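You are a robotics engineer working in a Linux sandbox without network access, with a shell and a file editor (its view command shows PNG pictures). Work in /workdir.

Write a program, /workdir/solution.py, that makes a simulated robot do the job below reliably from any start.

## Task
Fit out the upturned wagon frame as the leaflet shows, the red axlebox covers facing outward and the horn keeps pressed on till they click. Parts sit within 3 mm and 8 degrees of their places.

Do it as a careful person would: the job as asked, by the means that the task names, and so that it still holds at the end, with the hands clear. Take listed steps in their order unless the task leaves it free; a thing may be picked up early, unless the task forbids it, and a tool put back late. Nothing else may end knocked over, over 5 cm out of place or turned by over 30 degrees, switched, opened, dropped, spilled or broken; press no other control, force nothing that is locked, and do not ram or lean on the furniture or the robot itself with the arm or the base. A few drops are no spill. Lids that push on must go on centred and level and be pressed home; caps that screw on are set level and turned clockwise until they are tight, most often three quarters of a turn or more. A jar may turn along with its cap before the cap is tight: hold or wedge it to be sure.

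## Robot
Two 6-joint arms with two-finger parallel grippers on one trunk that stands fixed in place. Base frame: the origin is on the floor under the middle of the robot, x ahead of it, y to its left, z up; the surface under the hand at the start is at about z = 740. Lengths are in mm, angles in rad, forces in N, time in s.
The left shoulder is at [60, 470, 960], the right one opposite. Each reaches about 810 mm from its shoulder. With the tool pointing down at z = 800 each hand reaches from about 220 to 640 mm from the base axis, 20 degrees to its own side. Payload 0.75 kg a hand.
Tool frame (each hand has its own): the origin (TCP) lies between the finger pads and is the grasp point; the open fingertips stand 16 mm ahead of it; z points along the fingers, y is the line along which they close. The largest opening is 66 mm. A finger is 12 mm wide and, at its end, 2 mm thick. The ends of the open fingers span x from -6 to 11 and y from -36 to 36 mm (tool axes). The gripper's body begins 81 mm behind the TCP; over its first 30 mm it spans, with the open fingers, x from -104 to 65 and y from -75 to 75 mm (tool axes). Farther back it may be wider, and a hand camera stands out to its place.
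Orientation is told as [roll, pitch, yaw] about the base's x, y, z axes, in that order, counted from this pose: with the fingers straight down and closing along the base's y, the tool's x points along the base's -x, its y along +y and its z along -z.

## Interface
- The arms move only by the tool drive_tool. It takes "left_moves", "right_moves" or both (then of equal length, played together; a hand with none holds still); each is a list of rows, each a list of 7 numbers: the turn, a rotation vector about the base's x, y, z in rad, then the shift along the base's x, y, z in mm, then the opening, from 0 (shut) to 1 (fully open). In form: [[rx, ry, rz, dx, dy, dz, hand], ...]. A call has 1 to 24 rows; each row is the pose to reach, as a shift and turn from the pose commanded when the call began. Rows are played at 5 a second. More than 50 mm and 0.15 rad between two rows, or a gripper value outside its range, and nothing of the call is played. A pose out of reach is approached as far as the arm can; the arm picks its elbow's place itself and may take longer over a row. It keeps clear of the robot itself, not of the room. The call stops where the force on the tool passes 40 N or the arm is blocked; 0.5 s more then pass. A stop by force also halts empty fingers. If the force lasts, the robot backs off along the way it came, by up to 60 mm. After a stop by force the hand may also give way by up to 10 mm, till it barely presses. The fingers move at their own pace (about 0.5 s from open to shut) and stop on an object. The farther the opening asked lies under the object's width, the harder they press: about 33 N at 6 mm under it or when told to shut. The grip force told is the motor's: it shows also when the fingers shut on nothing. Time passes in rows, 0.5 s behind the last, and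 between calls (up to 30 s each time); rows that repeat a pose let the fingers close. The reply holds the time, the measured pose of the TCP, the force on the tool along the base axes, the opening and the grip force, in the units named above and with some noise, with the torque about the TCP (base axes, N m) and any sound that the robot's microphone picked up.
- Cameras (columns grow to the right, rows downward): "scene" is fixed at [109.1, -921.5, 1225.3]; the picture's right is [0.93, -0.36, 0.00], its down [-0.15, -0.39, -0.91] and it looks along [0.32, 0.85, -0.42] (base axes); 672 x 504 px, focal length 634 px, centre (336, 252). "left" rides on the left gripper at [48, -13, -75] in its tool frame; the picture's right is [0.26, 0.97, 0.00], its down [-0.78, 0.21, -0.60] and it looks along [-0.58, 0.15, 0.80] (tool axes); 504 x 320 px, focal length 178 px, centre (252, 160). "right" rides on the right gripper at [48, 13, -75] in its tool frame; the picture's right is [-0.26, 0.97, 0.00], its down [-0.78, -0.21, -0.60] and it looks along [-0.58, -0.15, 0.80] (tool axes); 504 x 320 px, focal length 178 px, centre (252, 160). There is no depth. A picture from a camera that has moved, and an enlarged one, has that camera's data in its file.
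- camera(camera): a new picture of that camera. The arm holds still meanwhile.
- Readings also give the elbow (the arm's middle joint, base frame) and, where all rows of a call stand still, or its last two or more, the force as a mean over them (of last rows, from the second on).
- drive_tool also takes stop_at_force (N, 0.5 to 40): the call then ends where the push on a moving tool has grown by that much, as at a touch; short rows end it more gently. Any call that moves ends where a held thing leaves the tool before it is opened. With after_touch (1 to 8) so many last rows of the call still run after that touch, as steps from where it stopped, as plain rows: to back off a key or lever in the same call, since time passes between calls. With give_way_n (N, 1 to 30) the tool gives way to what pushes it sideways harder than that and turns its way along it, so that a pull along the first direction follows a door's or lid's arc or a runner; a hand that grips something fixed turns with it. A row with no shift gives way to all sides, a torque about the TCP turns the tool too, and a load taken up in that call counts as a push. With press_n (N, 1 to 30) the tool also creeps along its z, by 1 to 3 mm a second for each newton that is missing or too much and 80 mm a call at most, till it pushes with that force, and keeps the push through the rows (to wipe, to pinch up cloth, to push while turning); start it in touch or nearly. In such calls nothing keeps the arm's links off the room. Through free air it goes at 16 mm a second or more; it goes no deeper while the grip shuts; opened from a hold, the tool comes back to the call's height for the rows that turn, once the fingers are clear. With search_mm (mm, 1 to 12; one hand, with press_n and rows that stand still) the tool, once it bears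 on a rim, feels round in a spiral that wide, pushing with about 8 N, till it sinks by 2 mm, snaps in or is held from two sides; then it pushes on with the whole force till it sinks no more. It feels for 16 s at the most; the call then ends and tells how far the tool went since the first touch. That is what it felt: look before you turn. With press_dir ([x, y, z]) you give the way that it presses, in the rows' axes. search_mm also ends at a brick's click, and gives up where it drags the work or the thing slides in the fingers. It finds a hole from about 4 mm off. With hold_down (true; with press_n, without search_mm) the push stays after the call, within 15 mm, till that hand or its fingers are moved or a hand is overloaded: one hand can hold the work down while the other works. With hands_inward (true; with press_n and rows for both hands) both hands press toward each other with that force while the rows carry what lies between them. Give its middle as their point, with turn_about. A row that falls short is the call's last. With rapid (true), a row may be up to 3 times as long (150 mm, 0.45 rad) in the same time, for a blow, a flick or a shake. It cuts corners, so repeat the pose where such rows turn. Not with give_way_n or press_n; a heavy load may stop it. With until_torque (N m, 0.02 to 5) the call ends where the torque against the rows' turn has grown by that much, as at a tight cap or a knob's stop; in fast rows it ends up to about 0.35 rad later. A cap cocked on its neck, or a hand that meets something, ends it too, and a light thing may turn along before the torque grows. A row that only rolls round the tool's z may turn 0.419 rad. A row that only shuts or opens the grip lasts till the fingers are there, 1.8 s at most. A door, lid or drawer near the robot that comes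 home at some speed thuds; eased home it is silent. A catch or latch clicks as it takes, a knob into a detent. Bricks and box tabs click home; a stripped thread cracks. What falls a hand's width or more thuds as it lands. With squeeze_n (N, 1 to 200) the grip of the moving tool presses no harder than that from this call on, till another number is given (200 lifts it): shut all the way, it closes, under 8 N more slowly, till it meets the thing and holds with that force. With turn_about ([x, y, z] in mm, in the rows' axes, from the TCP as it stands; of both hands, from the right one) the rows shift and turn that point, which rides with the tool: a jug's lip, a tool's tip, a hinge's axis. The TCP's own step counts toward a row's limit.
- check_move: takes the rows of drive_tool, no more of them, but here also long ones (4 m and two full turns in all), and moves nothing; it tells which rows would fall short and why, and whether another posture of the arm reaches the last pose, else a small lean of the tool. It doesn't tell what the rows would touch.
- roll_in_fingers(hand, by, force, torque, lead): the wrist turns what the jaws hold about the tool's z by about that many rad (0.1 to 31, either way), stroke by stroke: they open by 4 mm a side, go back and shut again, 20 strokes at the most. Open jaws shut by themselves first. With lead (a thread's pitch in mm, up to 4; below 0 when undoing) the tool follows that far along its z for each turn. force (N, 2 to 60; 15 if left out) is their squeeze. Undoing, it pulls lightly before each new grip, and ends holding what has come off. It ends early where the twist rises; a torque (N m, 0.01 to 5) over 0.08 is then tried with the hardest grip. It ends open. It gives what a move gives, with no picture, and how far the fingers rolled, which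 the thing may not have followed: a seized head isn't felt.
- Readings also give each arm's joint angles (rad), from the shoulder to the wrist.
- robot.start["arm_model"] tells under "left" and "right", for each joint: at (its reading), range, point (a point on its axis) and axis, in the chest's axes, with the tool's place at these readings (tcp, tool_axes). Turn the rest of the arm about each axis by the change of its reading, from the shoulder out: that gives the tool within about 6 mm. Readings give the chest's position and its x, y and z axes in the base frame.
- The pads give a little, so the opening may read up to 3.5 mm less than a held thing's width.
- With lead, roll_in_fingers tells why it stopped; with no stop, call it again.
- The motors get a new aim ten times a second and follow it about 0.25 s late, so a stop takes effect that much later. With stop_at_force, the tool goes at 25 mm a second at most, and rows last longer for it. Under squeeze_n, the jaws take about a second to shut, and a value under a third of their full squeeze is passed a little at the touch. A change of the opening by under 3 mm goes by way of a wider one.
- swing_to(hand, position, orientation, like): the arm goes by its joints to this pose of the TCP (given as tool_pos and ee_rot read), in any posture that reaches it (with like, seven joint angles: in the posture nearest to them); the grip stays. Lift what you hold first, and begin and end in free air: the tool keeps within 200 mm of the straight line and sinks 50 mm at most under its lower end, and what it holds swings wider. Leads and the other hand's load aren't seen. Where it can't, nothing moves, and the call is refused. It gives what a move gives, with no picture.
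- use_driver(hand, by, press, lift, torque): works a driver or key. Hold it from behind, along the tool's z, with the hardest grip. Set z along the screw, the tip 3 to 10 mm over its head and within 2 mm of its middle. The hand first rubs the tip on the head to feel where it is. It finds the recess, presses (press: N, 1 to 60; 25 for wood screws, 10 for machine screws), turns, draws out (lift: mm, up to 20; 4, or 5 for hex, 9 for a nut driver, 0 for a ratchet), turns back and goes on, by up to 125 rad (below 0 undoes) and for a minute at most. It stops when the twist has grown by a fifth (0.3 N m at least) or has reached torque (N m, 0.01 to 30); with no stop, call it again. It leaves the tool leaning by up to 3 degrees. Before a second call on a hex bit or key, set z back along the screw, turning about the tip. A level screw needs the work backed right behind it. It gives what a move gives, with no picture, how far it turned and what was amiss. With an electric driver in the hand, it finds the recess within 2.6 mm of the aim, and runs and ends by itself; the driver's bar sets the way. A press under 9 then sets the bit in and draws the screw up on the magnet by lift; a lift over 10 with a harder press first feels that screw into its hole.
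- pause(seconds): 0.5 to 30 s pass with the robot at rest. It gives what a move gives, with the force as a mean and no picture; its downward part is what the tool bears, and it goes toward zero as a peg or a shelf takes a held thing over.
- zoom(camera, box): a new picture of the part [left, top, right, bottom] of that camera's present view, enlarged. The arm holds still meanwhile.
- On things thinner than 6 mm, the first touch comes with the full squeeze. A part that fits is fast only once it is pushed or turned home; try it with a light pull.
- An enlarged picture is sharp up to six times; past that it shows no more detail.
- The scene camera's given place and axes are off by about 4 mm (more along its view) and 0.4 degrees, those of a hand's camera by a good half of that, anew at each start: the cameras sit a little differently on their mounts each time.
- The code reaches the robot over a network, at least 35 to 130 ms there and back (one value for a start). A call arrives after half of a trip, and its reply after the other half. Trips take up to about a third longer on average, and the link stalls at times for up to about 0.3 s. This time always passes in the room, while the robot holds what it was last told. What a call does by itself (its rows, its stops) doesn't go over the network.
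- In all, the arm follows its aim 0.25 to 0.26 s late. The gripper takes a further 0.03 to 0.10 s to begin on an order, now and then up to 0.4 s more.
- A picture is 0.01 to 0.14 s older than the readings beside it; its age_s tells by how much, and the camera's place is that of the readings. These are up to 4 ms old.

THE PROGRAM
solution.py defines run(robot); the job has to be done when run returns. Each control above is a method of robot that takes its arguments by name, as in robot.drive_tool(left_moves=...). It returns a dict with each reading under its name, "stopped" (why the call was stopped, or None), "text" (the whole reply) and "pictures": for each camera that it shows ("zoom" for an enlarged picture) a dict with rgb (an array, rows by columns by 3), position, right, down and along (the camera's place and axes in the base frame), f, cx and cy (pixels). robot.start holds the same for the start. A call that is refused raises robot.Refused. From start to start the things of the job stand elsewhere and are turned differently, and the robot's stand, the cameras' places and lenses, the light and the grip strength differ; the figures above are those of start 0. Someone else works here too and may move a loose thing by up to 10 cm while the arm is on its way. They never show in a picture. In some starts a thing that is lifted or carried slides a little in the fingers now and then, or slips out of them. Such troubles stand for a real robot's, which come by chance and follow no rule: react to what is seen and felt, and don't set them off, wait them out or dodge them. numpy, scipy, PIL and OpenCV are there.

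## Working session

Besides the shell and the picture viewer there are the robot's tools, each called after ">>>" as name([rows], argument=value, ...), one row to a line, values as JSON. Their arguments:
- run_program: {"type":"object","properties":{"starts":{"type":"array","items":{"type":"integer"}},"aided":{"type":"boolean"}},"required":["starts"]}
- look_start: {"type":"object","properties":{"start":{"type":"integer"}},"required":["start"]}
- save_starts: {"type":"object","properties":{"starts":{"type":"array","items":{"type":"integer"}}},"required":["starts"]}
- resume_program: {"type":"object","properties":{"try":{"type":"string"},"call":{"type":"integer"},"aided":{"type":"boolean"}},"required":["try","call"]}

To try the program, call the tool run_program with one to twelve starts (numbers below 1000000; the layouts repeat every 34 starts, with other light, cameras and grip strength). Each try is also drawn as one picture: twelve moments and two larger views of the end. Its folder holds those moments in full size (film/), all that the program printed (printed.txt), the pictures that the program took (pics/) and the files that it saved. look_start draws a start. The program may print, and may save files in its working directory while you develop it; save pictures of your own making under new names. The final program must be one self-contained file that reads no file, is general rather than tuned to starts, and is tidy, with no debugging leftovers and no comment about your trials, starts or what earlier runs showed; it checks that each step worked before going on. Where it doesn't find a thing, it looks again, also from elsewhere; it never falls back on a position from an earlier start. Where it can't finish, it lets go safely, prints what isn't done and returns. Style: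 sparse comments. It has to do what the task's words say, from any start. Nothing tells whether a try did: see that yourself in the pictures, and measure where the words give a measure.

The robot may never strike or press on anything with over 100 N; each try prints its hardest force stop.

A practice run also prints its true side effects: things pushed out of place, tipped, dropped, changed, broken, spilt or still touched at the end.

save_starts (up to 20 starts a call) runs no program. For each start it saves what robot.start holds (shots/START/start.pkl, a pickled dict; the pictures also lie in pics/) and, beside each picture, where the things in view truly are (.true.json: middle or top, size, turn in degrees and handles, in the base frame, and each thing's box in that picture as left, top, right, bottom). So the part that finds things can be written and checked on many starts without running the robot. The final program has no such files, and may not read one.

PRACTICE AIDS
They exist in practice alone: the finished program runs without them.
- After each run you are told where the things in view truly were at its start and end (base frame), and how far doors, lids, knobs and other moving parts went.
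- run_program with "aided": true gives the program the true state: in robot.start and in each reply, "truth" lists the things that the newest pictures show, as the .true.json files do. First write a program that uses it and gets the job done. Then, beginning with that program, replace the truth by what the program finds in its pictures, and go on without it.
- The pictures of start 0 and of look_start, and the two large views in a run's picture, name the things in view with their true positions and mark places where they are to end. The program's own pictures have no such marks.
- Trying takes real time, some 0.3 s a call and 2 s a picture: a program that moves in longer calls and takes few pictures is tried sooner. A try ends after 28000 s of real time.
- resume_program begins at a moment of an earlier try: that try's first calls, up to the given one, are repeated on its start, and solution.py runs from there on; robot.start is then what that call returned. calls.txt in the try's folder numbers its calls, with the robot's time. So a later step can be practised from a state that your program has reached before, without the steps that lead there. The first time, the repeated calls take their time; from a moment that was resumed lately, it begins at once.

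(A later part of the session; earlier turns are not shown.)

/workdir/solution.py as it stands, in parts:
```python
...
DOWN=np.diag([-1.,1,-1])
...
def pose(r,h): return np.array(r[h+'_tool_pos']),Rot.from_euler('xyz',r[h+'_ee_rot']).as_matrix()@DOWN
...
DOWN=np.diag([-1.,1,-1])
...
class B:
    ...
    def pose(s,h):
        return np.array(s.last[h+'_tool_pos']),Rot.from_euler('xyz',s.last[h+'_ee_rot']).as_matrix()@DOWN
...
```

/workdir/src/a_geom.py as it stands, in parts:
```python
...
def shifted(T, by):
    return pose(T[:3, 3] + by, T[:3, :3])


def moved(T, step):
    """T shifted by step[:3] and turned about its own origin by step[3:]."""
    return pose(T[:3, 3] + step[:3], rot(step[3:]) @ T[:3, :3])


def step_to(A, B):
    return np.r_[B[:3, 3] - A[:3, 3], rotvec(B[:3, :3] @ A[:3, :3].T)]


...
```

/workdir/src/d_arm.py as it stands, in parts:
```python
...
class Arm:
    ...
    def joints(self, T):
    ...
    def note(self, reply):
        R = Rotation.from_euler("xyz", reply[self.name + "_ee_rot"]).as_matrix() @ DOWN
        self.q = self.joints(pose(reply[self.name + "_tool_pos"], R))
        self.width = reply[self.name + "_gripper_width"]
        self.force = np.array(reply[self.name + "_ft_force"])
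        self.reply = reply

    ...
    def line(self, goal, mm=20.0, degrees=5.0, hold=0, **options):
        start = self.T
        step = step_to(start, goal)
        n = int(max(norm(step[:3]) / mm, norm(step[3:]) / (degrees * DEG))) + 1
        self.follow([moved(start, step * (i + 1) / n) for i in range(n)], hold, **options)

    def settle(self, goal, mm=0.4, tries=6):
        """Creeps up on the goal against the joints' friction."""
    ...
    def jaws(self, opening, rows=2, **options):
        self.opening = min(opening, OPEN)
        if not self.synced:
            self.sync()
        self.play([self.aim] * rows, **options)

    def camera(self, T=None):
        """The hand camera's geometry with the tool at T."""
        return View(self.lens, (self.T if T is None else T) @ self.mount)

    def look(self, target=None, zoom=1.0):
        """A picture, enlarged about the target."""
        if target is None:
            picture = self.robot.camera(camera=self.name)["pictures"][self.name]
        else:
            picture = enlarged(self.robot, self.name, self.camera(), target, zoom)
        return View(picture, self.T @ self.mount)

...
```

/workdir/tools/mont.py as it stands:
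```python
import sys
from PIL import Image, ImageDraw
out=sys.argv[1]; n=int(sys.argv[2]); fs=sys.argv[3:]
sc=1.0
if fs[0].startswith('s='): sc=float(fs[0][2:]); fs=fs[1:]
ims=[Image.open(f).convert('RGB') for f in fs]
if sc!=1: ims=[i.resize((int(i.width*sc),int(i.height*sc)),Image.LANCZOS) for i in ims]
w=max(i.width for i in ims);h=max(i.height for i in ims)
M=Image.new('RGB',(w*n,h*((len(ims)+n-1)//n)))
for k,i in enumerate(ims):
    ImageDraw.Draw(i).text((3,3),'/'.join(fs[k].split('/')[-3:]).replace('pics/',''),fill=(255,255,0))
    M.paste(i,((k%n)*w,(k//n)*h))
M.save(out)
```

View /workdir/tmp/lay.png

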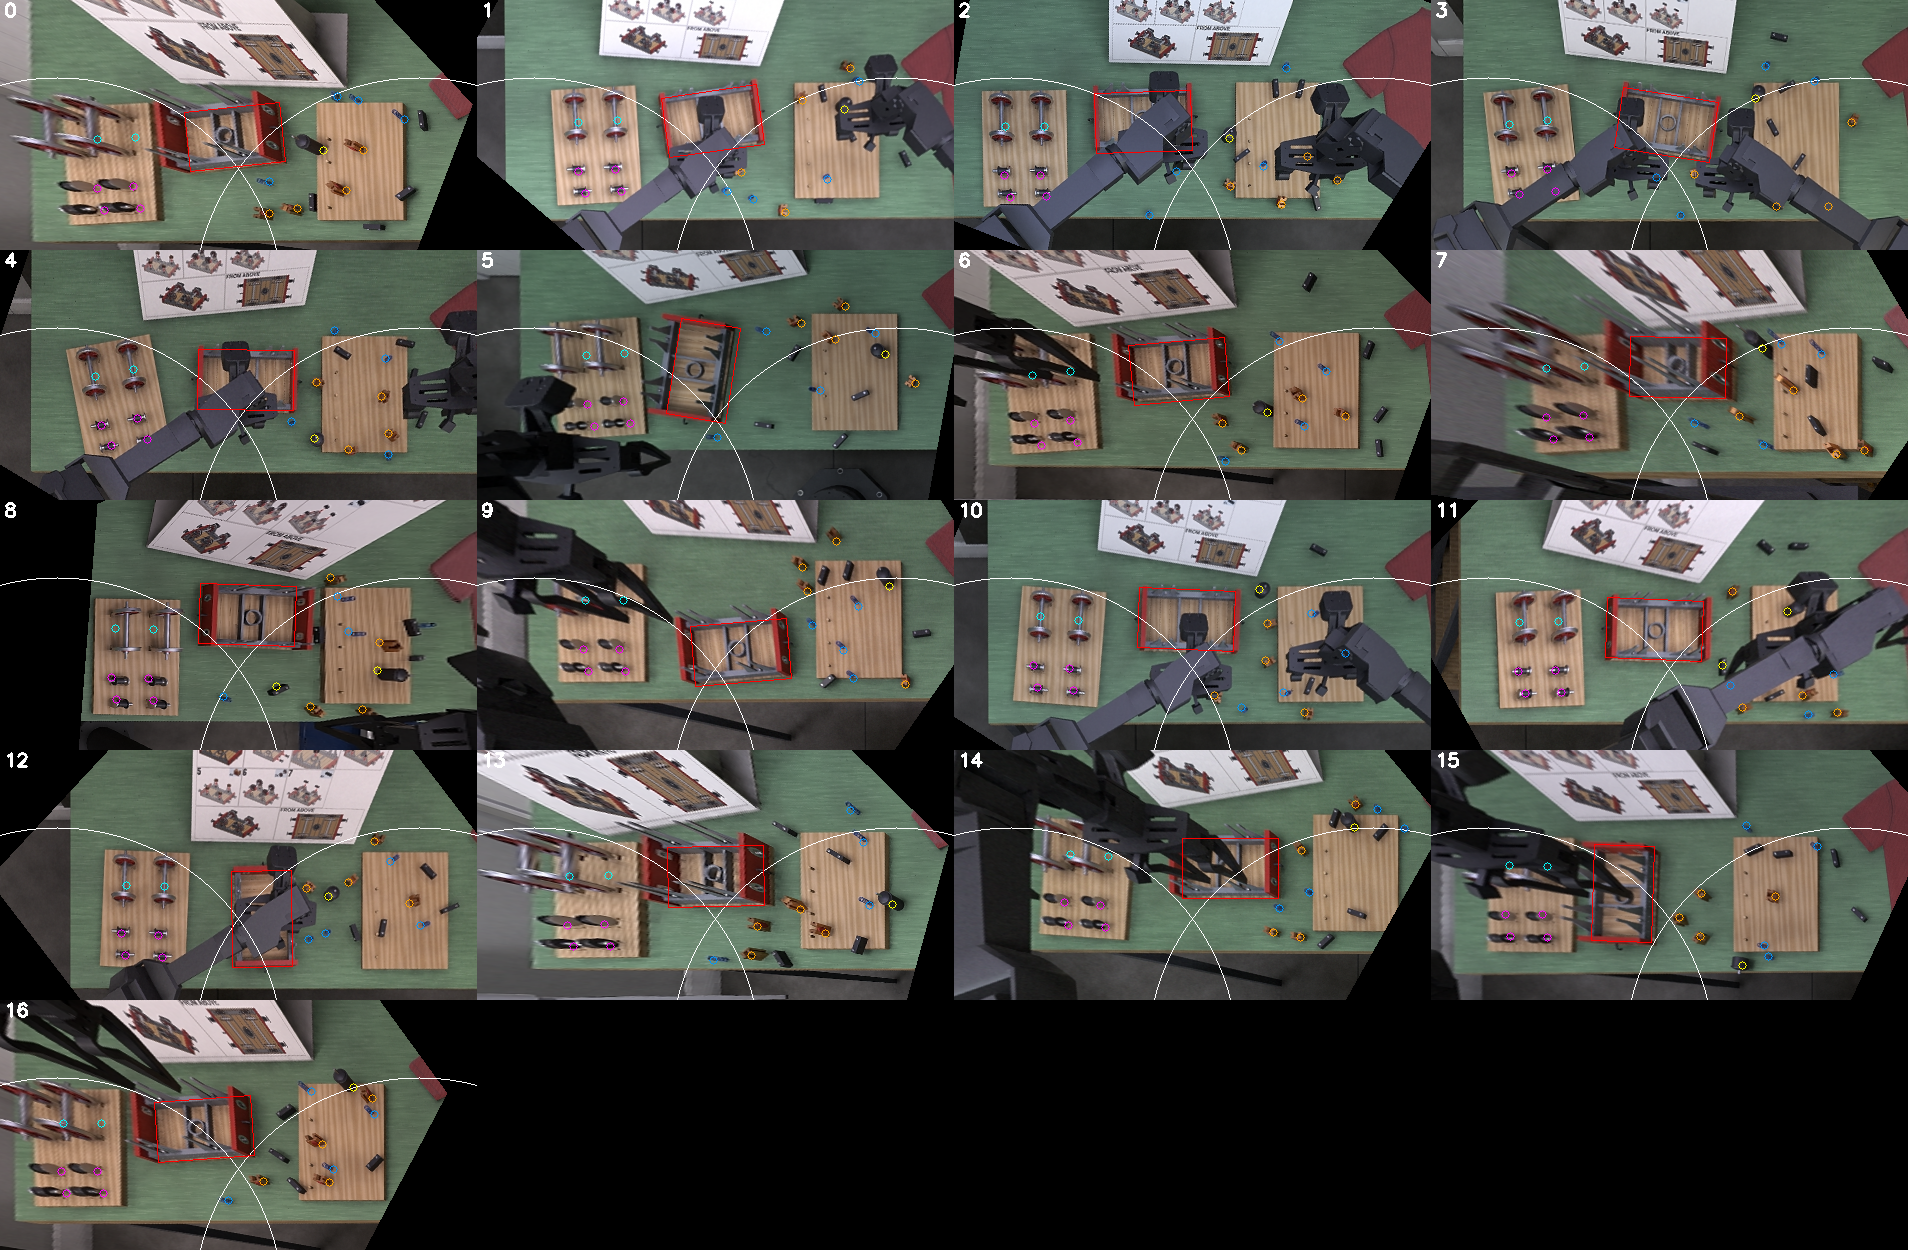

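```bash
cd /workdir && cat > build.py <<'E'
import sys,glob
src=[open(f).read().rstrip()+'\n' for f in sorted(glob.glob('/workdir/src/*.py'))]
src+=[open(f).read() for f in sys.argv[1:]]
open('/workdir/solution.py','w').write('\n\n'.join(src))
E
cat > exp/log.py <<'E'
import pickle, time, traceback
np.set_printoptions(precision=2,suppress=True,linewidth=170)
LOG=[]
class Logged:
    def __init__(s,robot):
        s.r=robot; s.start=robot.start; s.Refused=robot.Refused; s.n=0; s.last=dict(robot.start); s.truth=robot.start.get('truth')
        LOG.append(dict(n=0,name='start',args={},rep={k:v for k,v in robot.start.items() if k!='pictures'}))
    def __getattr__(s,name):
        def call(**a):
            t=time.time(); s.n+=1
            r=getattr(s.r,name)(**a)
            if 'left_tool_pos' in r or 'right_tool_pos' in r: s.last={**s.last,**r}
            if r.get('truth'): s.truth=r['truth']
            LOG.append(dict(n=s.n,name=name,args=a,dt=time.time()-t,rep={k:v for k,v in r.items() if k!='pictures'},last={k:v for k,v in s.last.items() if k not in('pictures','arm_model','truth','text')},pics={c:{k:v for k,v in p.items() if k!='rgb'} for c,p in r.get('pictures',{}).items()}))
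            return r
        return call
def run(robot):
    try: main(Logged(robot))
    finally: pickle.dump(LOG,open('log.pkl','wb'))
E
cat > exp/e5.py <<'E'
def main(r):
    import os; print(os.cpu_count(),os.getcwd())
    L=Arm(r,'left')
    tr=r.truth['things'] if isinstance(r.truth,dict) else r.truth
    t=[t for t in tr if t['name']=='wagon frame'][0]
    F=pose((*t['centre'][:2],740),rot(t['yaw']*DEG*Z))
    G=F@pose((-119,-22,36),rot(90*DEG*Z)@DOWN)
    def st(tag,g):
        n=r.n; e0=step_to(L.T,g); ok=L.settle(g); e=step_to(L.T,g); print(tag,e0[:3],ok,r.n-n,e[:3],e[3:]/DEG)
    for d in [(0,0,100),(0,0,70),(2,0,70),(2,-2,70),(1,-1,71),(0,0,60),(0,0,40)]:
        g=shifted(G,d);L.line(g);st(d,g)
    L.look()
    L.line(G,8);L.jaws(0,3);print(L.width,L.force);L.look()
    g=moved(G,np.array([-130,-30,3,0,0,35*DEG]));L.line(g,8,2);print(step_to(L.T,g),L.force,L.width);L.look()
    g2=shifted(g,(0,0,20));L.line(g2,5);print(step_to(L.T,g2),L.force,L.width);r.camera(camera='scene')
    L.line(g,5);L.jaws(40);L.line(shifted(g,(0,0,100)));L.look()
E
python build.py exp/log.py exp/e5.py
```

```text
(no output)
```

>>> run_program(starts=[10,13], aided=true)

```text
start 10: the program crashed; ended at 50 s after 52 calls; force stops 0; side effects: none; picture: runs/007_start10/film.png
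truly, at the start (base frame, mm): wagon frame middle [539.0, 16.0, 774.0], turned -92.0 degrees; axle spring middle [310.0, -128.0, 749.0], turned 45.0 degrees; axlebox middle [530.0, -194.0, 753.0], turned -150.0 degrees; buffer middle [362.0, 404.0, 762.0], turned -5.0 degrees; axle spring middle [554.0, -309.0, 759.0], turned 102.0 degrees; axlebox middle [341.0, -56.0, 750.0], turned 166.0 degrees; buffer middle [354.0, 310.0, 762.0], turned -5.0 degrees; axle spring middle [452.0, -398.0, 759.0], turned -1.0 degrees; axlebox middle [433.0, -189.0, 750.0], turned 119.0 degrees; buffer middle [421.0, 414.0, 762.0], turned 175.0 degrees; axle spring middle [350.0, -236.0, 759.0], turned 66.0 degrees; axlebox middle [298.0, -292.0, 750.0], turned -9.0 degrees; buffer middle [413.0, 319.0, 762.0], turned 175.0 degrees; wheelset middle [547.0, 396.0, 781.0], turned -95.0 degrees; wheelset middle [538.0, 297.0, 781.0], turned -95.0 degrees; brake cylinder middle [617.0, -173.0, 761.0], turned 93.0 degrees
truly, at the end (base frame, mm): wagon frame middle [581.0, 76.0, 774.0], turned -87.0 degrees; axle spring middle [310.0, -128.0, 749.0], turned 45.0 degrees; axlebox middle [530.0, -194.0, 753.0], turned -150.0 degrees; buffer middle [362.0, 404.0, 762.0], turned -5.0 degrees; axle spring middle [554.0, -309.0, 759.0], turned 102.0 degrees; axlebox middle [341.0, -56.0, 750.0], turned 166.0 degrees; axle spring middle [452.0, -398.0, 759.0], turned -1.0 degrees; axlebox middle [433.0, -189.0, 750.0], turned 119.0 degrees; buffer middle [421.0, 414.0, 762.0], turned 175.0 degrees; axle spring middle [350.0, -236.0, 759.0], turned 66.0 degrees; axlebox middle [298.0, -292.0, 750.0], turned -9.0 degrees; wheelset middle [547.0, 396.0, 781.0], turned -95.0 degrees; wheelset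 middle [538.0, 297.0, 781.0], turned -95.0 degrees; brake cylinder middle [617.0, -173.0, 761.0], turned 93.0 degrees; horn keep middle [369.0, -292.0, 756.0], turned 158.0 degrees; horn keep middle [435.0, -514.0, 746.0], turned -138.0 degrees
2 /workdir/runs/007_start10
(0, 0, 100) [-1.03 -1.3   0.9 ] False 6 [ 0.27 -0.7   1.9 ] [-0.23 -0.11  0.12]
(0, 0, 70) [1.77 0.5  5.2 ] False 6 [ 1.47 -0.7   3.7 ] [-0.3  -0.39  0.29]
(2, 0, 70) [1.37 0.2  2.8 ] False 6 [-0.33 -0.7   1.9 ] [-0.01 -0.29  0.01]
(2, -2, 70) [-1.33 -0.4   2.5 ] False 6 [-0.63  0.7   0.  ] [ 0.12  0.28 -0.11]
(1, -1, 71) [ 1.07 -0.3   2.4 ] False 6 [ 0.97 -0.9   4.  ] [-0.3  -0.39 -0.11]
(0, 0, 60) [ 1.67 -0.9   2.5 ] False 6 [ 0.27  0.4  -1.2 ] [ 0.11 -0.23 -0.11]
(0, 0, 40) [ 1.37 -0.7   3.  ] True 3 [ 0.27 -0.1   0.2 ] [-0.06 -0.17  0.18]
29.9 [-12.6   6.9  10.3]
Traceback (most recent call last):
  File "solution.py", line 603, in run
    try: main(Logged(robot))
         ~~~~^^^^^^^^^^^^^^^
  File "solution.py", line 620, in main
    g=moved(G,np.array([-130,-30,3,0,0,35*DEG]));L.line(g,8,2);print(step_to(L.T,g),L.force,L.width);L.look()
                                                 ~~~~~~^^^^^^^
  File "solution.py", line 538, in line
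    self.follow([moved(start, step * (i + 1) / n) for i in range(n)], hold, **options)
    ~~~~~~~~~~~^^^^^^^^^^^^^^^^^^^^^^^^^^^^^^^^^^^^^^^^^^^^^^^^^^^^^^^^^^^^^^^^^^^^^^^
  File "solution.py", line 532, in follow
    self.play(aims + aims[-1:] * hold, **options)
    ~~~~~~~~~^^^^^^^^^^^^^^^^^^^^^^^^^^^^^^^^^^^^
  File "solution.py", line 514, in play
    raise Trouble(f"{self.name} arm stopped: {self.reply['stopped']}")
<run_path>.Trouble: left arm stopped: stopped in row 7 (left hand): the held thing left the tool; the commanded pose is now the measured one

start 13: the program ran to its end; ended at 51 s after 57 calls; force stops 0; side effects: none; picture: runs/007_start13/film.png
truly, at the start (base frame, mm): wagon frame middle [521.0, -1.0, 774.0], turned -89.0 degrees; axle spring middle [445.0, -400.0, 759.0], turned -118.0 degrees; axlebox middle [391.0, -108.0, 750.0], turned -2.0 degrees; buffer middle [338.0, 369.0, 762.0], turned 1.0 degrees; axle spring middle [692.0, -352.0, 749.0], turned 145.0 degrees; axlebox middle [374.0, -287.0, 760.0], turned -13.0 degrees; buffer middle [339.0, 274.0, 762.0], turned 1.0 degrees; axle spring middle [303.0, 5.0, 749.0], turned -160.0 degrees; axlebox middle [316.0, -94.0, 750.0], turned 127.0 degrees; buffer middle [395.0, 384.0, 762.0], turned -179.0 degrees; axle spring middle [609.0, -384.0, 759.0], turned -4.0 degrees; axlebox middle [436.0, -220.0, 760.0], turned -139.0 degrees; buffer middle [396.0, 289.0, 762.0], turned -179.0 degrees; wheelset middle [522.0, 379.0, 781.0], turned -89.0 degrees; wheelset middle [523.0, 279.0, 781.0], turned -89.0 degrees; brake cylinder middle [448.0, -459.0, 761.0], turned -78.0 degrees
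truly, at the end (base frame, mm): wagon frame middle [445.0, 3.0, 774.0], turned -59.0 degrees; axle spring middle [445.0, -400.0, 759.0], turned -118.0 degrees; axlebox middle [391.0, -108.0, 750.0], turned -2.0 degrees; buffer middle [338.0, 369.0, 762.0], turned 1.0 degrees; axle spring middle [692.0, -352.0, 749.0], turned 145.0 degrees; axlebox middle [374.0, -287.0, 760.0], turned -13.0 degrees; buffer middle [339.0, 274.0, 762.0], turned 1.0 degrees; axle spring middle [303.0, 5.0, 749.0], turned -160.0 degrees; axlebox middle [316.0, -94.0, 750.0], turned 127.0 degrees; buffer middle [395.0, 384.0, 762.0], turned -179.0 degrees; axle spring middle [609.0, -384.0, 759.0], turned -4.0 degrees; axlebox middle [436.0, -220.0, 760.0], turned -139.0 degrees; buffer middle [396.0, 289.0, 762.0], turned -179.0 degrees; wheelset middle [522.0, 379.0, 781.0], turned -89.0 degrees; wheelset middle [523.0, 279.0, 781.0], turned -89.0 degrees; brake cylinder middle [448.0, -459.0, 761.0], turned -78.0 degrees
2 /workdir/runs/007_start13
(0, 0, 100) [-0.97 -1.9   3.3 ] True 4 [ 0.03 -0.2   0.4 ] [-0.11 -0.12  0.14]
(0, 0, 70) [ 0.63 -0.9   3.  ] True 3 [ 0.23 -0.2   0.1 ] [ 0.   -0.11  0.08]
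(2, 0, 70) [1.13 0.4  2.7 ] False 6 [-0.37 -0.2  -2.3 ] [ 0.   -0.17 -0.09]
(2, -2, 70) [-0.77 -1.9   3.6 ] False 6 [ 1.23 -0.5   4.1 ] [-0.17 -0.17  0.2 ]
(1, -1, 71) [0.43 0.1  2.2 ] False 6 [-0.17  0.2   0.2 ] [-0.   -0.    0.03]
(0, 0, 60) [ 1.83 -1.4   3.  ] False 6 [-0.37 -0.1   0.9 ] [-0.    0.23  0.03]
(0, 0, 40) [ 1.53 -1.2   4.  ] False 6 [-0.87  1.5  -2.1 ] [ 0.28  0.23 -0.09]
12.2 [ 3.3 -4.2  5.5]
[ 1.83 -1.8   8.3  -0.01 -0.01  0.01] [ 12.4 -14.5 -14.8] 11.9
[ 3.63 -3.8  14.4  -0.02 -0.02  0.02] [  6.3  -8.3 -18.6] 11.9
```

```bash
cd /workdir && ls runs/007_start10/pics runs/007_start13/pics | grep png | tr '\n' ' '; python tools/mont.py tmp/m.png 3 runs/007_start10/pics/00[0-9]_left.png runs/007_start13/pics/00[1-3]_left.png runs/007_start10/film/*0[369]*.png; ls runs/007_start10/film
```

```text
000_left.png 000_right.png 000_scene.png 056_left.png 060_left.png 000_left.png 000_right.png 000_scene.png 053_left.png 056_left.png 059_left.png 061_scene.png 065_left.png 00_0s.png
01_5s.png
02_11s.png
03_16s.png
04_21s.png
05_27s.png
06_27s.png
07_32s.png
08_37s.png
09_43s.png
10_48s.png
11_50s.pngTraceback (most recent call last):
  File "/workdir/tools/mont.py", line 6, in <module>
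    ims=[Image.open(f).convert('RGB') for f in fs]
         ~~~~~~~~~~^^^
    fp = builtins.open(filename, "rb")
FileNotFoundError: [Errno 2] No such file or directory: 'runs/007_start13/pics/00[1-3]_left.png'
```

View /workdir/tmp/m.png

```text
The path /workdir/tmp/m.png does not exist. Please provide a valid path.
```

```bash
cd /workdir && python tools/mont.py tmp/m.png 3 runs/007_start10/pics/0{00,56,60}_left.png runs/007_start13/pics/0{53,59}_left.png runs/007_start13/pics/061_scene.png
```

```text
(no output)
```

View /workdir/tmp/m.png

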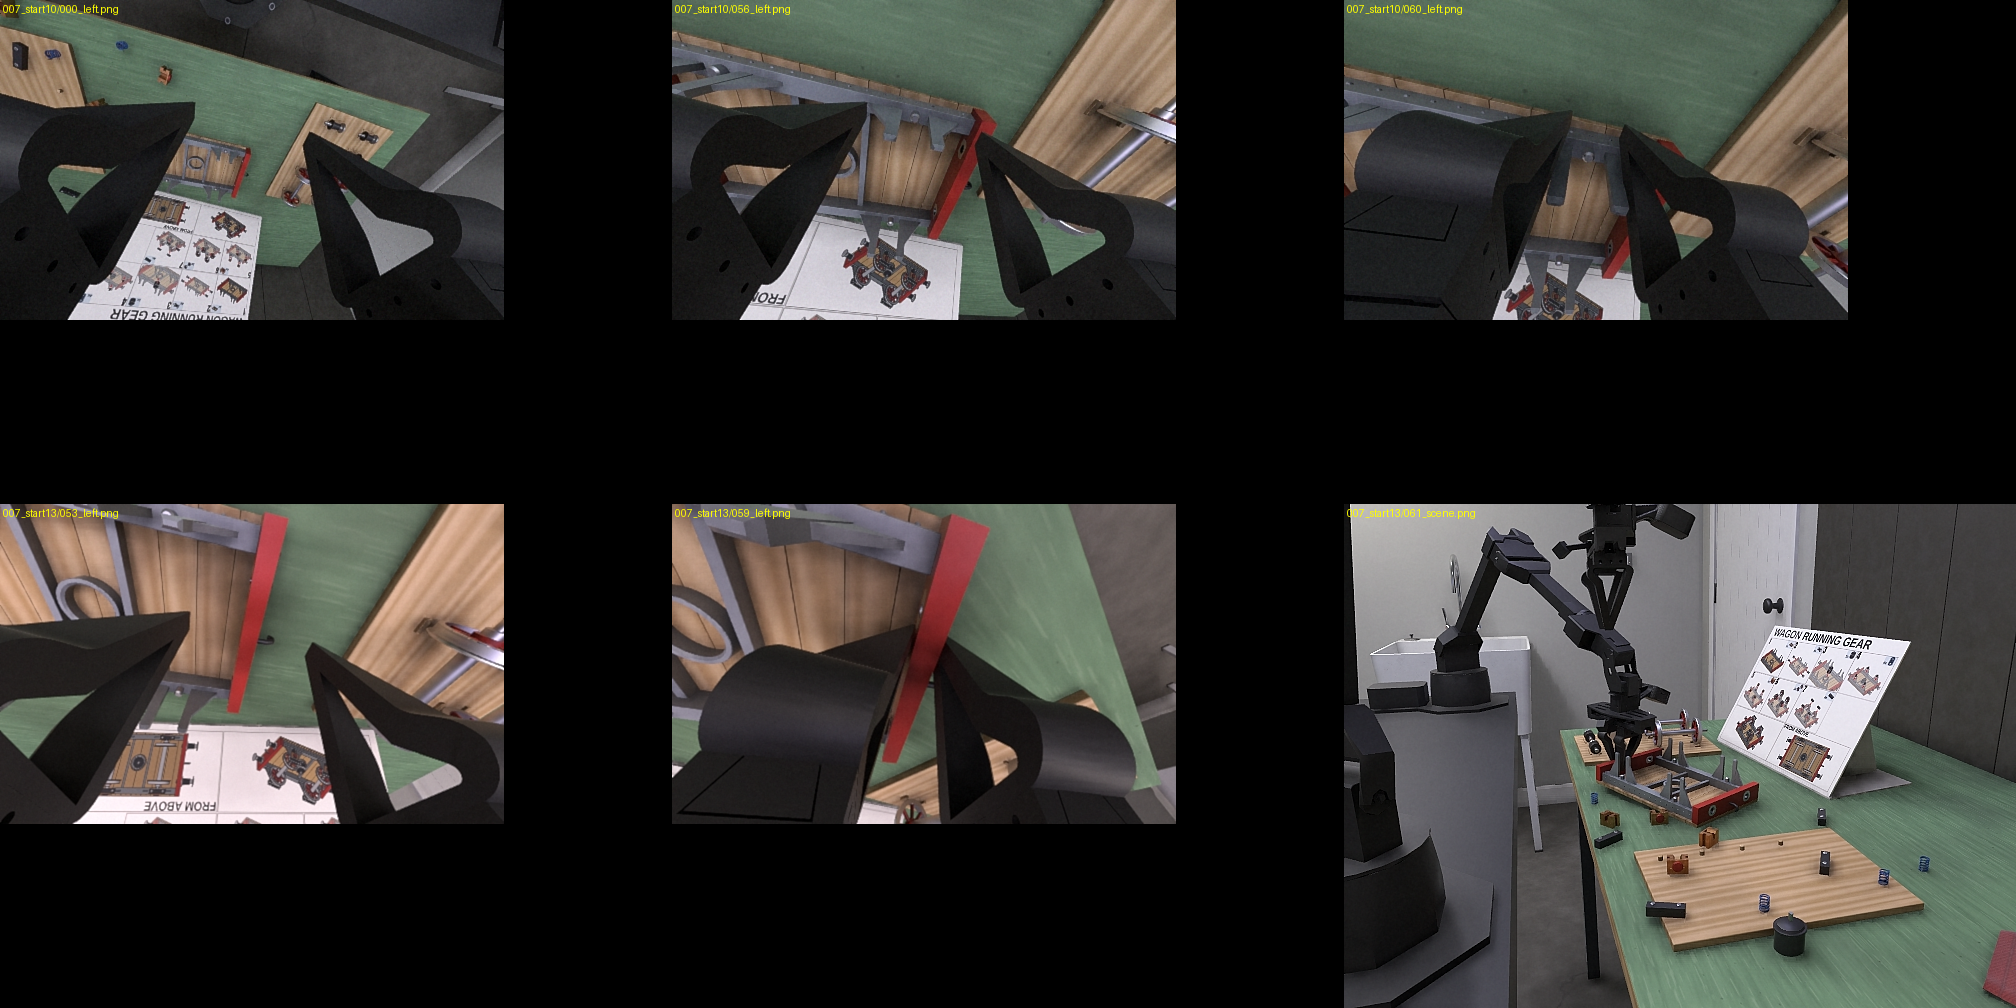

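```bash
cd /workdir
cat > tmp/t2.py <<'E'
exec(open('tools/dev.py').read())
class R: pass
r=R(); r.start=pickle.load(open('shots/13/start.pkl','rb')); a=Arm(r,'left')
L=pickle.load(open('runs/007_start13/log.pkl','rb'))
C=None;qp=a.q;cp=a.q
for l in L[1:]:
    if l['name']=='swing_to': C=pose(l['args']['position'],Rotation.from_euler('xyz',l['args']['orientation']).as_matrix()@DOWN)
    elif l['name']=='drive_tool':
        w=np.array(l['args']['left_moves'][-1]); C=moved(C,np.r_[w[3:6],w[:3]])
    else: continue
    a.note(l['rep']); c=a.joints(C)
    print(l['n'],len(l['args'].get('left_moves',[])),'dc',np.round((c-cp)*1e3,1),'dq',np.round((a.q-qp)*1e3,1),'lag',np.round((c-a.q)*1e3,1)); qp=a.q;cp=c
print(L[-3]['rep']['text'])
E
python tmp/t2.py | cut -c1-170; cat exp/e4.py
```

```text
1 0 dc [  0.  -13.6  -7.5  -0.   -0.    0. ] dq [-0.1 -0.6  2.5  0.2 -5.5 -0.1] lag [  0.1 -13.  -10.   -0.2   5.5   0.1]
2 15 dc [ 374.6  621.9 -425.6   -2.6 -207.2  353. ] dq [ 376.2  616.9 -419.4   -0.7 -203.9  353.1] lag [ -1.5  -8.  -16.2  -2.2   2.1   0.1]
3 1 dc [ -3.5 -31.4   3.4   1.   -0.9   0. ] dq [-0.5 -0.3 -3.4 -3.1  1.2  0.8] lag [ -4.5 -39.   -9.4   1.9   0.   -0.8]
4 1 dc [-3.  -5.7 12.3  2.6 -2.6  0. ] dq [-0.6 -9.2 11.7  1.3 -4.  -0.8] lag [ -6.9 -35.4  -8.8   3.2   1.5  -0. ]
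5 1 dc [ -2.4  32.6 -13.4   1.3   3.   -0. ] dq [-2.9  0.7  1.   1.3 -3.3  2.9] lag [ -6.4  -3.6 -23.2   3.2   7.7  -2.9]
6 1 dc [ 8.4  2.9 -9.1 -2.   6.2 -4.9] dq [  0.7   5.3 -12.4   0.3   9.9  -2.3] lag [  1.3  -6.  -19.9   0.9   4.1  -5.5]
7 2 dc [ -1.8  27.6  76.8  -1.7 -87.8   0.9] dq [  0.5  32.7  48.1  -0.6 -72.2  -0.3] lag [ -1.  -11.1   8.8  -0.1 -11.5  -4.2]
8 1 dc [ -1.2 -31.5   7.3  -0.   -9.5   3. ] dq [ -0.    1.    9.   -0.3 -12.8   0. ] lag [ -2.1 -43.6   7.    0.1  -8.2  -1.2]
9 1 dc [ -0.6 -10.1 -22.7   0.   13.    0. ] dq [ -0.5 -17.2  -1.5   1.3   1.5  -0.7] lag [ -2.3 -36.5 -14.3  -1.2   3.3  -0.5]
10 1 dc [ 1.1 37.1  1.6  0.   1.8  0. ] dq [ 0.3  7.2 -0.2 -2.   3.1  0.7] lag [ -1.5  -6.6 -12.5   0.8   2.   -1.2]
11 1 dc [  5.3  12.2 -18.6   2.5   5.7   1.3] dq [ -0.5  12.1 -14.3   2.5   5.5  -1. ] lag [  4.2  -6.5 -16.8   0.8   2.2   1.1]
12 1 dc [  2.2 -31.5  -0.6  -3.5  -1.    0. ] dq [ 4.3 -1.3  1.  -2.2 -0.3  1.8] lag [  2.1 -36.8 -18.4  -0.5   1.5  -0.7]
13 1 dc [-5.7 -3.2 -1.6  3.  -0.3 -0. ] dq [-2.1 -2.9 -0.9  2.3 -2.1 -2.6] lag [ -1.5 -37.1 -19.2   0.2   3.3   1.9]
14 1 dc [ 0.3  6.3 -0.7 -3.   2.6 -0.7] dq [-0.7  0.5 -2.2  0.   1.8 -0.7] lag [ -0.5 -31.3 -17.7  -2.8   4.1   1.9]
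15 1 dc [ 2.7 -0.8 18.5 -1.3  0.8 -0.7] dq [-0.1 -1.4 15.7 -3.4 -4.1  0.6] lag [  2.3 -30.6 -14.9  -0.7   9.    0.6]
16 1 dc [  0.8  24.8 -14.2   4.3   4.9   0. ] dq [ 0.3  0.1 -0.1  0.   0.1  0.2] lag [  2.9  -5.9 -29.    3.6  13.8   0.3]
17 1 dc [  0.6   0.6 -14.1   2.1   4.8   0. ] dq [  1.9   1.4 -23.5   0.1  15.7   1.8] lag [  1.5  -6.7 -19.6   5.6   2.9  -1.5]
18 1 dc [ -7.6  10.2   0.7  -1.6 -10.   -3.5] dq [  0.3  15.8 -10.1  -0.8   1.6  -1.5] lag [ -6.4 -12.3  -8.8   4.7  -8.7  -3.4]
19 1 dc [ -4.4 -31.7  15.6   2.7  -6.7   2.2] dq [-8.5 -0.5  1.5  6.7 -7.4 -0.8] lag [ -2.4 -43.5   5.3   0.8  -8.   -0.4]
20 1 dc [ 7.9 -9.8  5.9 -6.2  6.8  0. ] dq [  0.2 -12.8  14.   -0.   -1.2  -1.8] lag [  5.3 -40.5  -2.9  -5.4   0.    1.3]
21 1 dc [  3.8  37.  -19.3  -3.9   3.4  -0.1] dq [  6.8   5.5 -13.2  -7.4   5.5   1.3] lag [ 2.3 -9.  -8.9 -1.9 -2.1 -0.1]
22 1 dc [ -6.8 -27.1  13.3   6.9  -3.6   0. ] dq [-0.2  2.  -5.6  2.2  4.1  1.4] lag [ -4.3 -38.1  10.    2.8  -9.8  -1.4]
23 1 dc [-2.8 -4.5 10.7  1.3 -7.7  0.2] dq [-4.  -0.6  3.3 -0.  -2.6 -1. ] lag [ -3.1 -42.   17.4   4.1 -14.9  -0.2]
24 1 dc [ 5.8 -3.9  7.4  1.3 -5.1 -0. ] dq [  0.4  -1.8  17.4   1.7 -12.9   2. ] lag [  2.3 -44.1   7.4   3.7  -7.1  -2.3]
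25 1 dc [ 0.8 -4.1 -3.8 -5.7 12.9 -2. ] dq [ 0.9 -7.7  4.9 -1.7  0.1 -3.7] lag [  2.2 -40.4  -1.3  -0.3   5.7  -0.6]
26 1 dc [ -1.   -2.4 -15.5   3.1   3.7  -0. ] dq [ -0.5  -0.5 -11.    0.3  14.3  -0.5] lag [  1.7 -42.4  -5.9   2.6  -4.8  -0. ]
27 1 dc [  0.6  -2.   13.3   1.1 -10.5   0. ] dq [ 0.6 -0.9 -0.9  1.1 -2.5  0.4] lag [  1.7 -43.4   8.4   2.6 -12.9  -0.4]
28 1 dc [-0.5 -1.   9.1 -1.4 -8.1  0. ] dq [ -0.2  -0.1   9.8  -1.6 -10.9   0.2] lag [  1.4 -44.3   7.7   2.8 -10.   -0.6]
29 1 dc [ -0.2  -0.9 -22.4   1.6  14.4   0. ] dq [-0.3 -7.8  1.7  3.  -0.5 -0.9] lag [  1.5 -37.4 -16.4   1.3   4.9   0.3]
30 1 dc [ 0.4 37.8 -2.3 -4.3  3.4  0. ] dq [-0.1  5.5 -1.1 -1.5  3.5  0.2] lag [  2.   -5.1 -17.6  -1.5   4.8   0. ]
31 1 dc [ 0.5  1.4 -1.2  0.3 -3.6 -0. ] dq [ 0.4  2.9 -3.4  0.   0.6  2.4] lag [  2.1  -6.6 -15.4  -1.2   0.6  -2.4]
32 1 dc [ -0.3   8.   47.3   1.2 -36.3   1.8] dq [  0.4   6.7  34.2  -0.4 -29.6  -0.5] lag [ 1.3 -5.3 -2.4  0.4 -6.1 -0. ]
33 1 dc [ -0.1 -31.5 -15.4  -0.   -4.1   0. ] dq [  0.4  -7.6   2.6  -0.5 -16.2   1.5] lag [  0.8 -29.2 -20.4   0.9   6.   -1.6]
34 1 dc [-2.7 27.  -6.5  1.5 12.1  0.4] dq [ -0.4   1.8 -10.    0.9  18.1  -0.6] lag [ -1.6  -4.1 -16.8   1.5  -0.   -0.6]
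35 1 dc [ 0.4  2.4 19.7 -0.3 -7.5 -0. ] dq [ 0.5  6.1  2.3 -0.3 -3.4 -0.5] lag [-1.7 -7.8  0.6  1.5 -4.1 -0.2]
36 1 dc [ -0.6 -29.4   1.3  -0.3  -2.6  -0. ] dq [ 0.2 -0.6  2.3 -0.7 -0.9  0.3] lag [ -2.4 -36.5  -0.4   1.9  -5.8  -0.5]
37 1 dc [ -0.7  -3.1 -14.5   0.9  -1.7   0. ] dq [-0.4 -1.5 -7.7  0.5 -0.8  0.5] lag [ -2.8 -38.1  -7.2   2.2  -6.7  -1. ]
38 1 dc [-0.3 -1.5 13.2 -1.  -0.9 -0. ] dq [-0.7 -2.3 11.3  3.  -7.8 -1.4] lag [ -2.4 -37.2  -5.3  -1.8   0.2   0.5]
39 1 dc [  4.2  60.6  23.6  -2.8 -41.2   2.1] dq [  0.5  29.7  22.2  -3.3 -40.3   0.4] lag [ 1.2 -6.3 -4.  -1.3 -0.8  2.1]
40 1 dc [ -0.  -31.6 -15.3   0.1   3.5  -0.9] dq [-0.  -1.6 -1.  -0.7 -4.4  1.1] lag [  1.2 -36.2 -18.2  -0.5   7.1   0.1]
41 1 dc [-0.  -2.7 -4.5  3.4  5.6 -0. ] dq [ 0.4 -1.4 -9.8  0.  11.2  0.4] lag [  0.8 -37.5 -13.    2.8   1.6  -0.3]
42 1 dc [-2.8 -1.3 17.6  1.3 -8.6  0. ] dq [-0.2 -0.6  4.7  4.5 -3.  -3.4] lag [ -1.9 -38.2  -0.1  -0.4  -4.    3.1]
43 1 dc [-0.4 -0.6  0.6 -4.3 -2.5 -1.9] dq [-1.  -0.4  2.2 -0.3 -4.6 -0.9] lag [ -1.2 -38.4  -1.7  -4.4  -1.9   2.1]
44 1 dc [  3.4   7.5 -13.7  -2.9   5.5  -0.9] dq [-0.5 -0.2 -7.6 -0.   7.8 -0.5] lag [  2.6 -30.7  -7.8  -7.4  -4.2   1.7]
45 1 dc [ 1.1  0.  13.1 -2.9 -5.7  3.5] dq [ 0.5 -1.1  0.8 -4.2 -5.7  1.6] lag [  3.3 -29.6   4.6  -6.   -4.2   3.5]
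47 6 dc [ -2.2  88.3  24.9   8.3 -80.2  -0.5] dq [ -0.   69.7  29.7  -0.5 -80.2   0.3] lag [  1.1 -11.   -0.2   2.7  -4.2   2.7]
48 3 dc [0. 0. 0. 0. 0. 0.] dq [  0.4   0.5   1.9  -0.7  -8.  -20.3] lag [  0.7 -11.5  -2.1   3.4   3.8  23. ]
50 17 dc [-218.2 -280.8  484.3    0.7 -235.  -829.8] dq [-216.4 -243.3  483.9    3.3 -236.8 -791.7] lag [ -1.1 -48.9  -1.6   0.7   5.7 -15. ]
52 6 dc [  2.6 -37.1 -22.9  -2.   48.   -0. ] dq [ -0.1 -22.4 -11.3  -0.7  54.8   3.4] lag [  1.5 -63.6 -13.2  -0.6  -1.2 -18.4]
54 2 dc [  1.2  69.3  22.9   0.6 -48.    0. ] dq [  0.3  19.8  17.9  -0.5 -43.8   0.5] lag [  2.5 -14.2  -8.2   0.5  -5.4 -18.9]
55 2 dc [0. 0. 0. 0. 0. 0.] dq [  0.   -0.2  -0.5   1.6  -4.4 -18.9] lag [  2.5 -14.   -7.7  -1.   -1.    0. ]
56 6 dc [  -1.3 -190.9  -97.4   -0.9  244.     3.2] dq [   1.6 -171.4  -84.2   -1.2  234.6    7.2] lag [ -0.4 -33.6 -20.9  -0.7   8.3  -4. ]
time_s: 49.0
left_tool_pos: [363.3, 91.9, 770.6]
left_ee_rot: [0.021, 0.0, 0.629]
left_ft_force: [-5.3, 5.6, -0.2]
left_mean force: [-1.9, 2.16, 0.89]
left_ft_torque: [-0.3, -0.11, 0.05]
left_gripper_width: 40.0
left_gripper_force: 0.0
left_joint angles: [0.895, 0.73, 0.0, 1.459, 0.0, 0.976, 1.522]
left_elbow: [213.0, 279.1, 1144.2]
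right_tool_pos: [309.5, -169.2, 1063.8]
right_ee_rot: [-0.01, 0.009, 0.004]
right_ft_force: [0.2, -0.1, 0.2]
right_mean force: [0.13, 0.22, 0.1]
right_ft_torque: [0.0, -0.03, -0.03]
right_gripper_width: 65.9
right_gripper_force: 0.0
right_joint angles: [0.878, 0.117, 0.0, 1.412, 0.0, 1.627, 0.873]
right_elbow: [120.0, -397.8, 1251.0]
left joints allow a turn about the tool's z of: [4.538, -1.396]
chest position: [-0.1, -0.1, 959.9]
chest axes: [[1.0, 0.0, 0.0], [0.0, 1.0, 0.0], [0.0, 0.0, 1.0]]
def main(b):
    P={'right':(400,-130,860),'left':(400,300,900)}
    qc={};q0={};D=[]
    for h in P:
        b.call('swing_to',hand=h,position=list(P[h]),orientation=[0,0,0]); qc[h]=ik(h,np.array(P[h],float),DOWN);q0[h]=qc[h].copy()
    def play(ds,tag):
        a={}
        for h in P:
            p,R=fk(h,qc[h]);rows=[]
            for d in ds:
                p2,R2=fk(h,q0[h]+d);rows.append([float(v) for v in(*Rot.from_matrix(R2@R.T).as_rotvec(),*(p2-p),1)])
            a[h+'_moves']=rows;qc[h]=q0[h]+ds[-1]
        r=b.call('drive_tool',**a)
        D.append(dict(tag=tag,ds=np.array(ds),t=r['time_s'],**{h:ik(h,*pose(r,h))-q0[h] for h in P},**{h+'_w':np.r_[r[h+'_ft_force'],r[h+'_ft_torque']] for h in P}))
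    S=np.array([.5,1,-1,.5,.5,.5])*1e-3
    for i in range(4): play([0*S],'A')
    for v in [*range(8,65,8),64,64,64,64,*range(56,-65,-8),-64,-64,-64,-64,*range(-56,1,8)]: play([v*S],'A')
    rng=np.random.default_rng(0)
    for rep in(1,2):
        for i in range(6):
            c=rng.normal(size=6)*10*S
            play([c+a*S*(-1)**k for k,a in enumerate(np.linspace(45,6,10)) for _ in range(rep)]+[c],'B%d'%rep)
    c=0*S
    for i in range(50):
        d=rng.uniform(-1,1,6)*55*S
        n=1+i%3
        play([d]*n+[c],'C%d'%n)
    pickle.dump((D,q0),open('D.pkl','wb'))
    t=b.last['time_s'];r=b.call('swing_to',hand='right',position=list(P['right']),orientation=[0,0,0]);print(r['time_s']-t)
    print(b.call('pause',seconds=.5)['time_s']-r['time_s'])
```

```bash
cd /workdir && cat > tmp/t3.py <<'E'
exec(open('tools/dev.py').read())
D,q0=pickle.load(open('runs/006_start1/D.pkl','rb'))
for d in D[:46]: print(np.round(d['ds'][-1][:3]*1e3,1),np.round((d['ds'][-1]-d['right'])*1e3,1),np.round((d['ds'][-1]-d['left'])*1e3,1))
E
python tmp/t3.py; cat tools/plot.py
```

```text
[ 0.  0. -0.] [ -2.7  -5.9 -13.4   3.2  -3.4   3.1] [  1.2 -26.3  -1.3   1.1  -1.    0.5]
[ 0.  0. -0.] [ -2.7  -6.3 -12.6   3.2  -3.7   3.1] [  1.1 -25.9  -1.9   1.   -0.8   0.4]
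[ 0.  0. -0.] [ -2.7  -5.  -14.9   3.2   0.1   3. ] [  1.5 -24.7  -3.2   0.    1.1   1.4]
[ 0.  0. -0.] [ -2.7  -5.4 -14.2   3.2  -0.2   3. ] [  1.4 -24.3  -3.8   0.    1.3   1.2]
[ 4.  8. -8.] [  0.7  -4.1 -18.2   6.3   1.5   1.9] [  1.5 -15.3 -12.1   4.    4.6   2.4]
[  8.  16. -16.] [  2.   -5.6 -14.8   3.2   1.5   4.2] [  1.3  -7.8 -10.2   4.1   1.   -2. ]
[ 12.  24. -24.] [ -0.7  -0.5 -22.4   3.8   8.1   0.9] [ 2.9 -6.7 -8.1  1.9 -3.   0.4]
[ 16.  32. -32.] [  0.7   1.2 -23.7   3.    7.6   3.4] [ -0.5  -2.2 -12.    5.2   1.3  -0.6]
[ 20.  40. -40.] [  4.6  -3.4 -16.4  -1.1  -0.8   3.7] [  1.8  -0.4 -17.9   5.    5.4   3.7]
[ 24.  48. -48.] [  3.2  -4.3 -16.8   1.8   2.5   2.8] [ -0.3  -2.1 -15.4   4.4   4.9  -3.4]
[ 28.  56. -56.] [  1.1  -5.  -16.3   2.3   5.4   0.2] [  3.1  -1.2 -16.3   4.1   5.   -0.1]
[ 32.  64. -64.] [  1.3  -7.9 -11.1   2.7  -2.6   1.9] [  1.1  -0.  -19.9   3.1   6.4   0.1]
[ 32.  64. -64.] [ 1.2 -8.4 -9.7  2.7 -3.4  1.7] [  1.1   0.1 -19.8   2.6   7.    0.4]
[ 32.  64. -64.] [ 1.2 -8.7 -8.8  2.8 -4.   1.7] [  1.1  -0.5 -18.8   2.6   6.7   0.4]
[ 32.  64. -64.] [ 1.1 -9.4 -7.6  2.7 -4.5  1.5] [  1.   -0.6 -18.3   2.6   6.3   0.3]
[ 32.  64. -64.] [ 1.2 -9.1 -8.   2.8 -4.4  1.7] [  1.   -1.1 -17.2   2.6   5.6   0.3]
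[ 28.  56. -56.] [ -3.1 -17.1   0.1  -1.1  -4.3  -1.8] [-1.9 -9.3 -9.5 -1.9 -1.5 -2.4]
[ 24.  48. -48.] [ -4.4 -24.7  -0.5  -0.4  -3.2  -2.6] [ -4.6 -16.5  -1.9   2.4  -2.5  -6.9]
[ 20.  40. -40.] [ -5.  -32.3   4.6  -2.1  -6.8  -7.1] [ -4.4 -24.8   4.8  -1.7  -7.3 -10.8]
[ 16.  32. -32.] [ -7.2 -37.2   4.9  -1.9 -10.   -3.9] [ -4.9 -29.3   5.    0.3  -8.   -7. ]
[ 12.  24. -24.] [ -5.7 -35.7   3.7  -2.3  -7.3  -4. ] [ -0.5 -29.8   2.5  -4.7  -4.3  -1. ]
[  8.  16. -16.] [ -2.9 -32.8  -3.8  -1.3   0.2  -4.5] [ -5.1 -28.    2.9   0.8  -6.6  -4. ]
[ 4.  8. -8.] [ -2.2 -36.2   4.1  -5.8  -4.9  -2.6] [ -2.  -26.7  -0.4  -3.4  -3.2  -0.7]
[ 0.  0. -0.] [ -3.  -33.   -3.1  -3.3  -0.7  -4.3] [ -3.4 -28.5   2.2  -0.1  -5.1  -1.6]
[-4. -8.  8.] [  0.3 -36.6   2.4  -6.3  -1.6  -1.5] [  0.5 -26.5  -0.2  -5.4  -3.8   1. ]
[ -8. -16.  16.] [ -1.6 -37.2   7.2  -3.7  -7.    1.8] [ -2.2 -27.5  -3.1  -0.1   0.3  -3.2]
[-12. -24.  24.] [ -2.7 -32.9  -2.6  -2.2  -0.4  -1.9] [ -2.6 -27.9   2.    2.1  -1.2  -4.5]
[-16. -32.  32.] [ -0.5 -37.7   3.5  -6.2  -2.9  -1.7] [ -0.4 -25.1  -0.2  -2.4  -2.6  -2.1]
[-20. -40.  40.] [ -1.1 -31.4  -4.1  -7.8   2.3   5.5] [  0.6 -28.1   2.9  -5.3  -3.9   2.4]
[-24. -48.  48.] [ -2.3 -36.    1.7  -7.1  -1.2   2.3] [ -3.4 -29.4   2.4  -0.1  -1.8  -3.2]
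[-28. -56.  56.] [ -1.4 -37.8   4.9  -7.1  -5.8   1.4] [ -1.9 -29.3   2.4  -4.1  -5.8  -4.7]
[-32. -64.  64.] [ -1.8 -32.5  -3.7  -5.8   1.5  -1.7] [ -2.1 -26.5   3.8  -2.1  -8.8  -0.8]
[-32. -64.  64.] [ -1.3 -32.9  -3.   -4.2  -0.1   0.2] [ -0.5 -25.3   2.3  -3.2  -6.6   1.2]
[-32. -64.  64.] [ -1.3 -32.5  -3.8  -4.2   0.2   0.2] [ -0.7 -25.    1.7  -3.2  -6.4   1.1]
[-32. -64.  64.] [ -1.1 -32.1  -4.   -4.2   0.1   0.3] [ -1.  -24.4   1.   -2.2  -5.7   0.3]
[-32. -64.  64.] [ -1.7 -30.6  -6.2  -2.6   2.3  -1. ] [ -0.9 -24.2   0.6  -2.2  -5.6   0.4]
[-28. -56.  56.] [  1.4 -22.5 -14.2   1.4   6.    1.1] [  3.  -16.3  -6.9   0.8  -2.5   4.8]
[-24. -48.  48.] [  2.  -14.6 -12.    4.5  -0.9   3.4] [  7.4  -9.4 -12.1   0.2  -1.2   9.5]
[-20. -40.  40.] [  1.5  -7.3 -17.6   8.4   1.4   2.9] [  6.2  -3.  -11.7  -0.2   0.6  10.5]
[-16. -32.  32.] [  2.5  -6.5 -12.    3.7  -2.   -1. ] [  4.9  -1.6 -11.1  -1.2  -2.1   4.7]
[-12. -24.  24.] [  1.7  -3.4 -17.5   7.7   1.4  -1.8] [  4.5  -2.3 -11.7   3.9   1.4   3.7]
[ -8. -16.  16.] [  4.6  -4.  -16.2   1.5   3.8   2.5] [ 5.5 -5.4 -8.   1.8 -0.2  7.7]
[-4. -8.  8.] [  0.9  -7.6 -11.2   5.5  -0.7  -0.1] [ 3.8 -7.4 -8.9  1.7  2.5 -0.9]
[ 0.  0. -0.] [  2.9  -6.2 -13.6   1.6  -1.5   2.4] [  5.9  -5.9 -13.2  -1.    5.3   3.4]
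[ 0.6 -1.3 -6.4] [ -0.5 -25.9  -6.8   0.5  -4.5   0.8] [ -1.7 -17.8  -3.5   3.5  -1.2  -2. ]
[6.5 9.5 7. ] [  1.4 -18.4  -9.2  -1.5  -2.8   2.4] [ -0.2  -8.4 -11.7   2.4   2.7  -2. ]
import numpy as np, cv2
COL=[(0,0,220),(0,150,0),(220,0,0),(0,150,200),(180,0,180),(0,0,0),(160,160,0)]
def panel(series,title='',W=420,H=280,line=True):
    im=np.full((H,W,3),255,np.uint8)
    xs=np.concatenate([np.ravel(s[0]) for s in series]);ys=np.concatenate([np.ravel(s[1]) for s in series])
    x0,x1,y0,y1=xs.min(),xs.max()+1e-9,ys.min(),ys.max()+1e-9
    f=lambda x,y:np.stack([40+(np.array(x)-x0)/(x1-x0)*(W-50),H-22-(np.array(y)-y0)/(y1-y0)*(H-42)],-1).astype(np.int32)
    if y0<0<y1: cv2.line(im,tuple(f(x0,0)),tuple(f(x1,0)),(200,200,200))
    if x0<0<x1: cv2.line(im,tuple(f(0,y0)),tuple(f(0,y1)),(200,200,200))
    for k,s in enumerate(series):
        P=f(s[0],s[1])
        if line: cv2.polylines(im,[P],False,COL[k%7],1,cv2.LINE_AA)
        for p in P: cv2.circle(im,tuple(p),2,COL[k%7],-1)
    t=lambda s,p:cv2.putText(im,s,p,0,.38,(0,0,0),1,cv2.LINE_AA)
    t(title,(70,12));t('%.3g'%y1,(0,22));t('%.3g'%y0,(0,H-24));t('%.3g'%x0,(36,H-6));t('%.3g'%x1,(W-50,H-6))
    return im
def save(fn,ps,n=3):
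    ps=list(ps)
    while len(ps)%n: ps.append(ps[0]*0)
    cv2.imwrite(fn,np.vstack([np.hstack(ps[i:i+n]) for i in range(0,len(ps),n)]))
```

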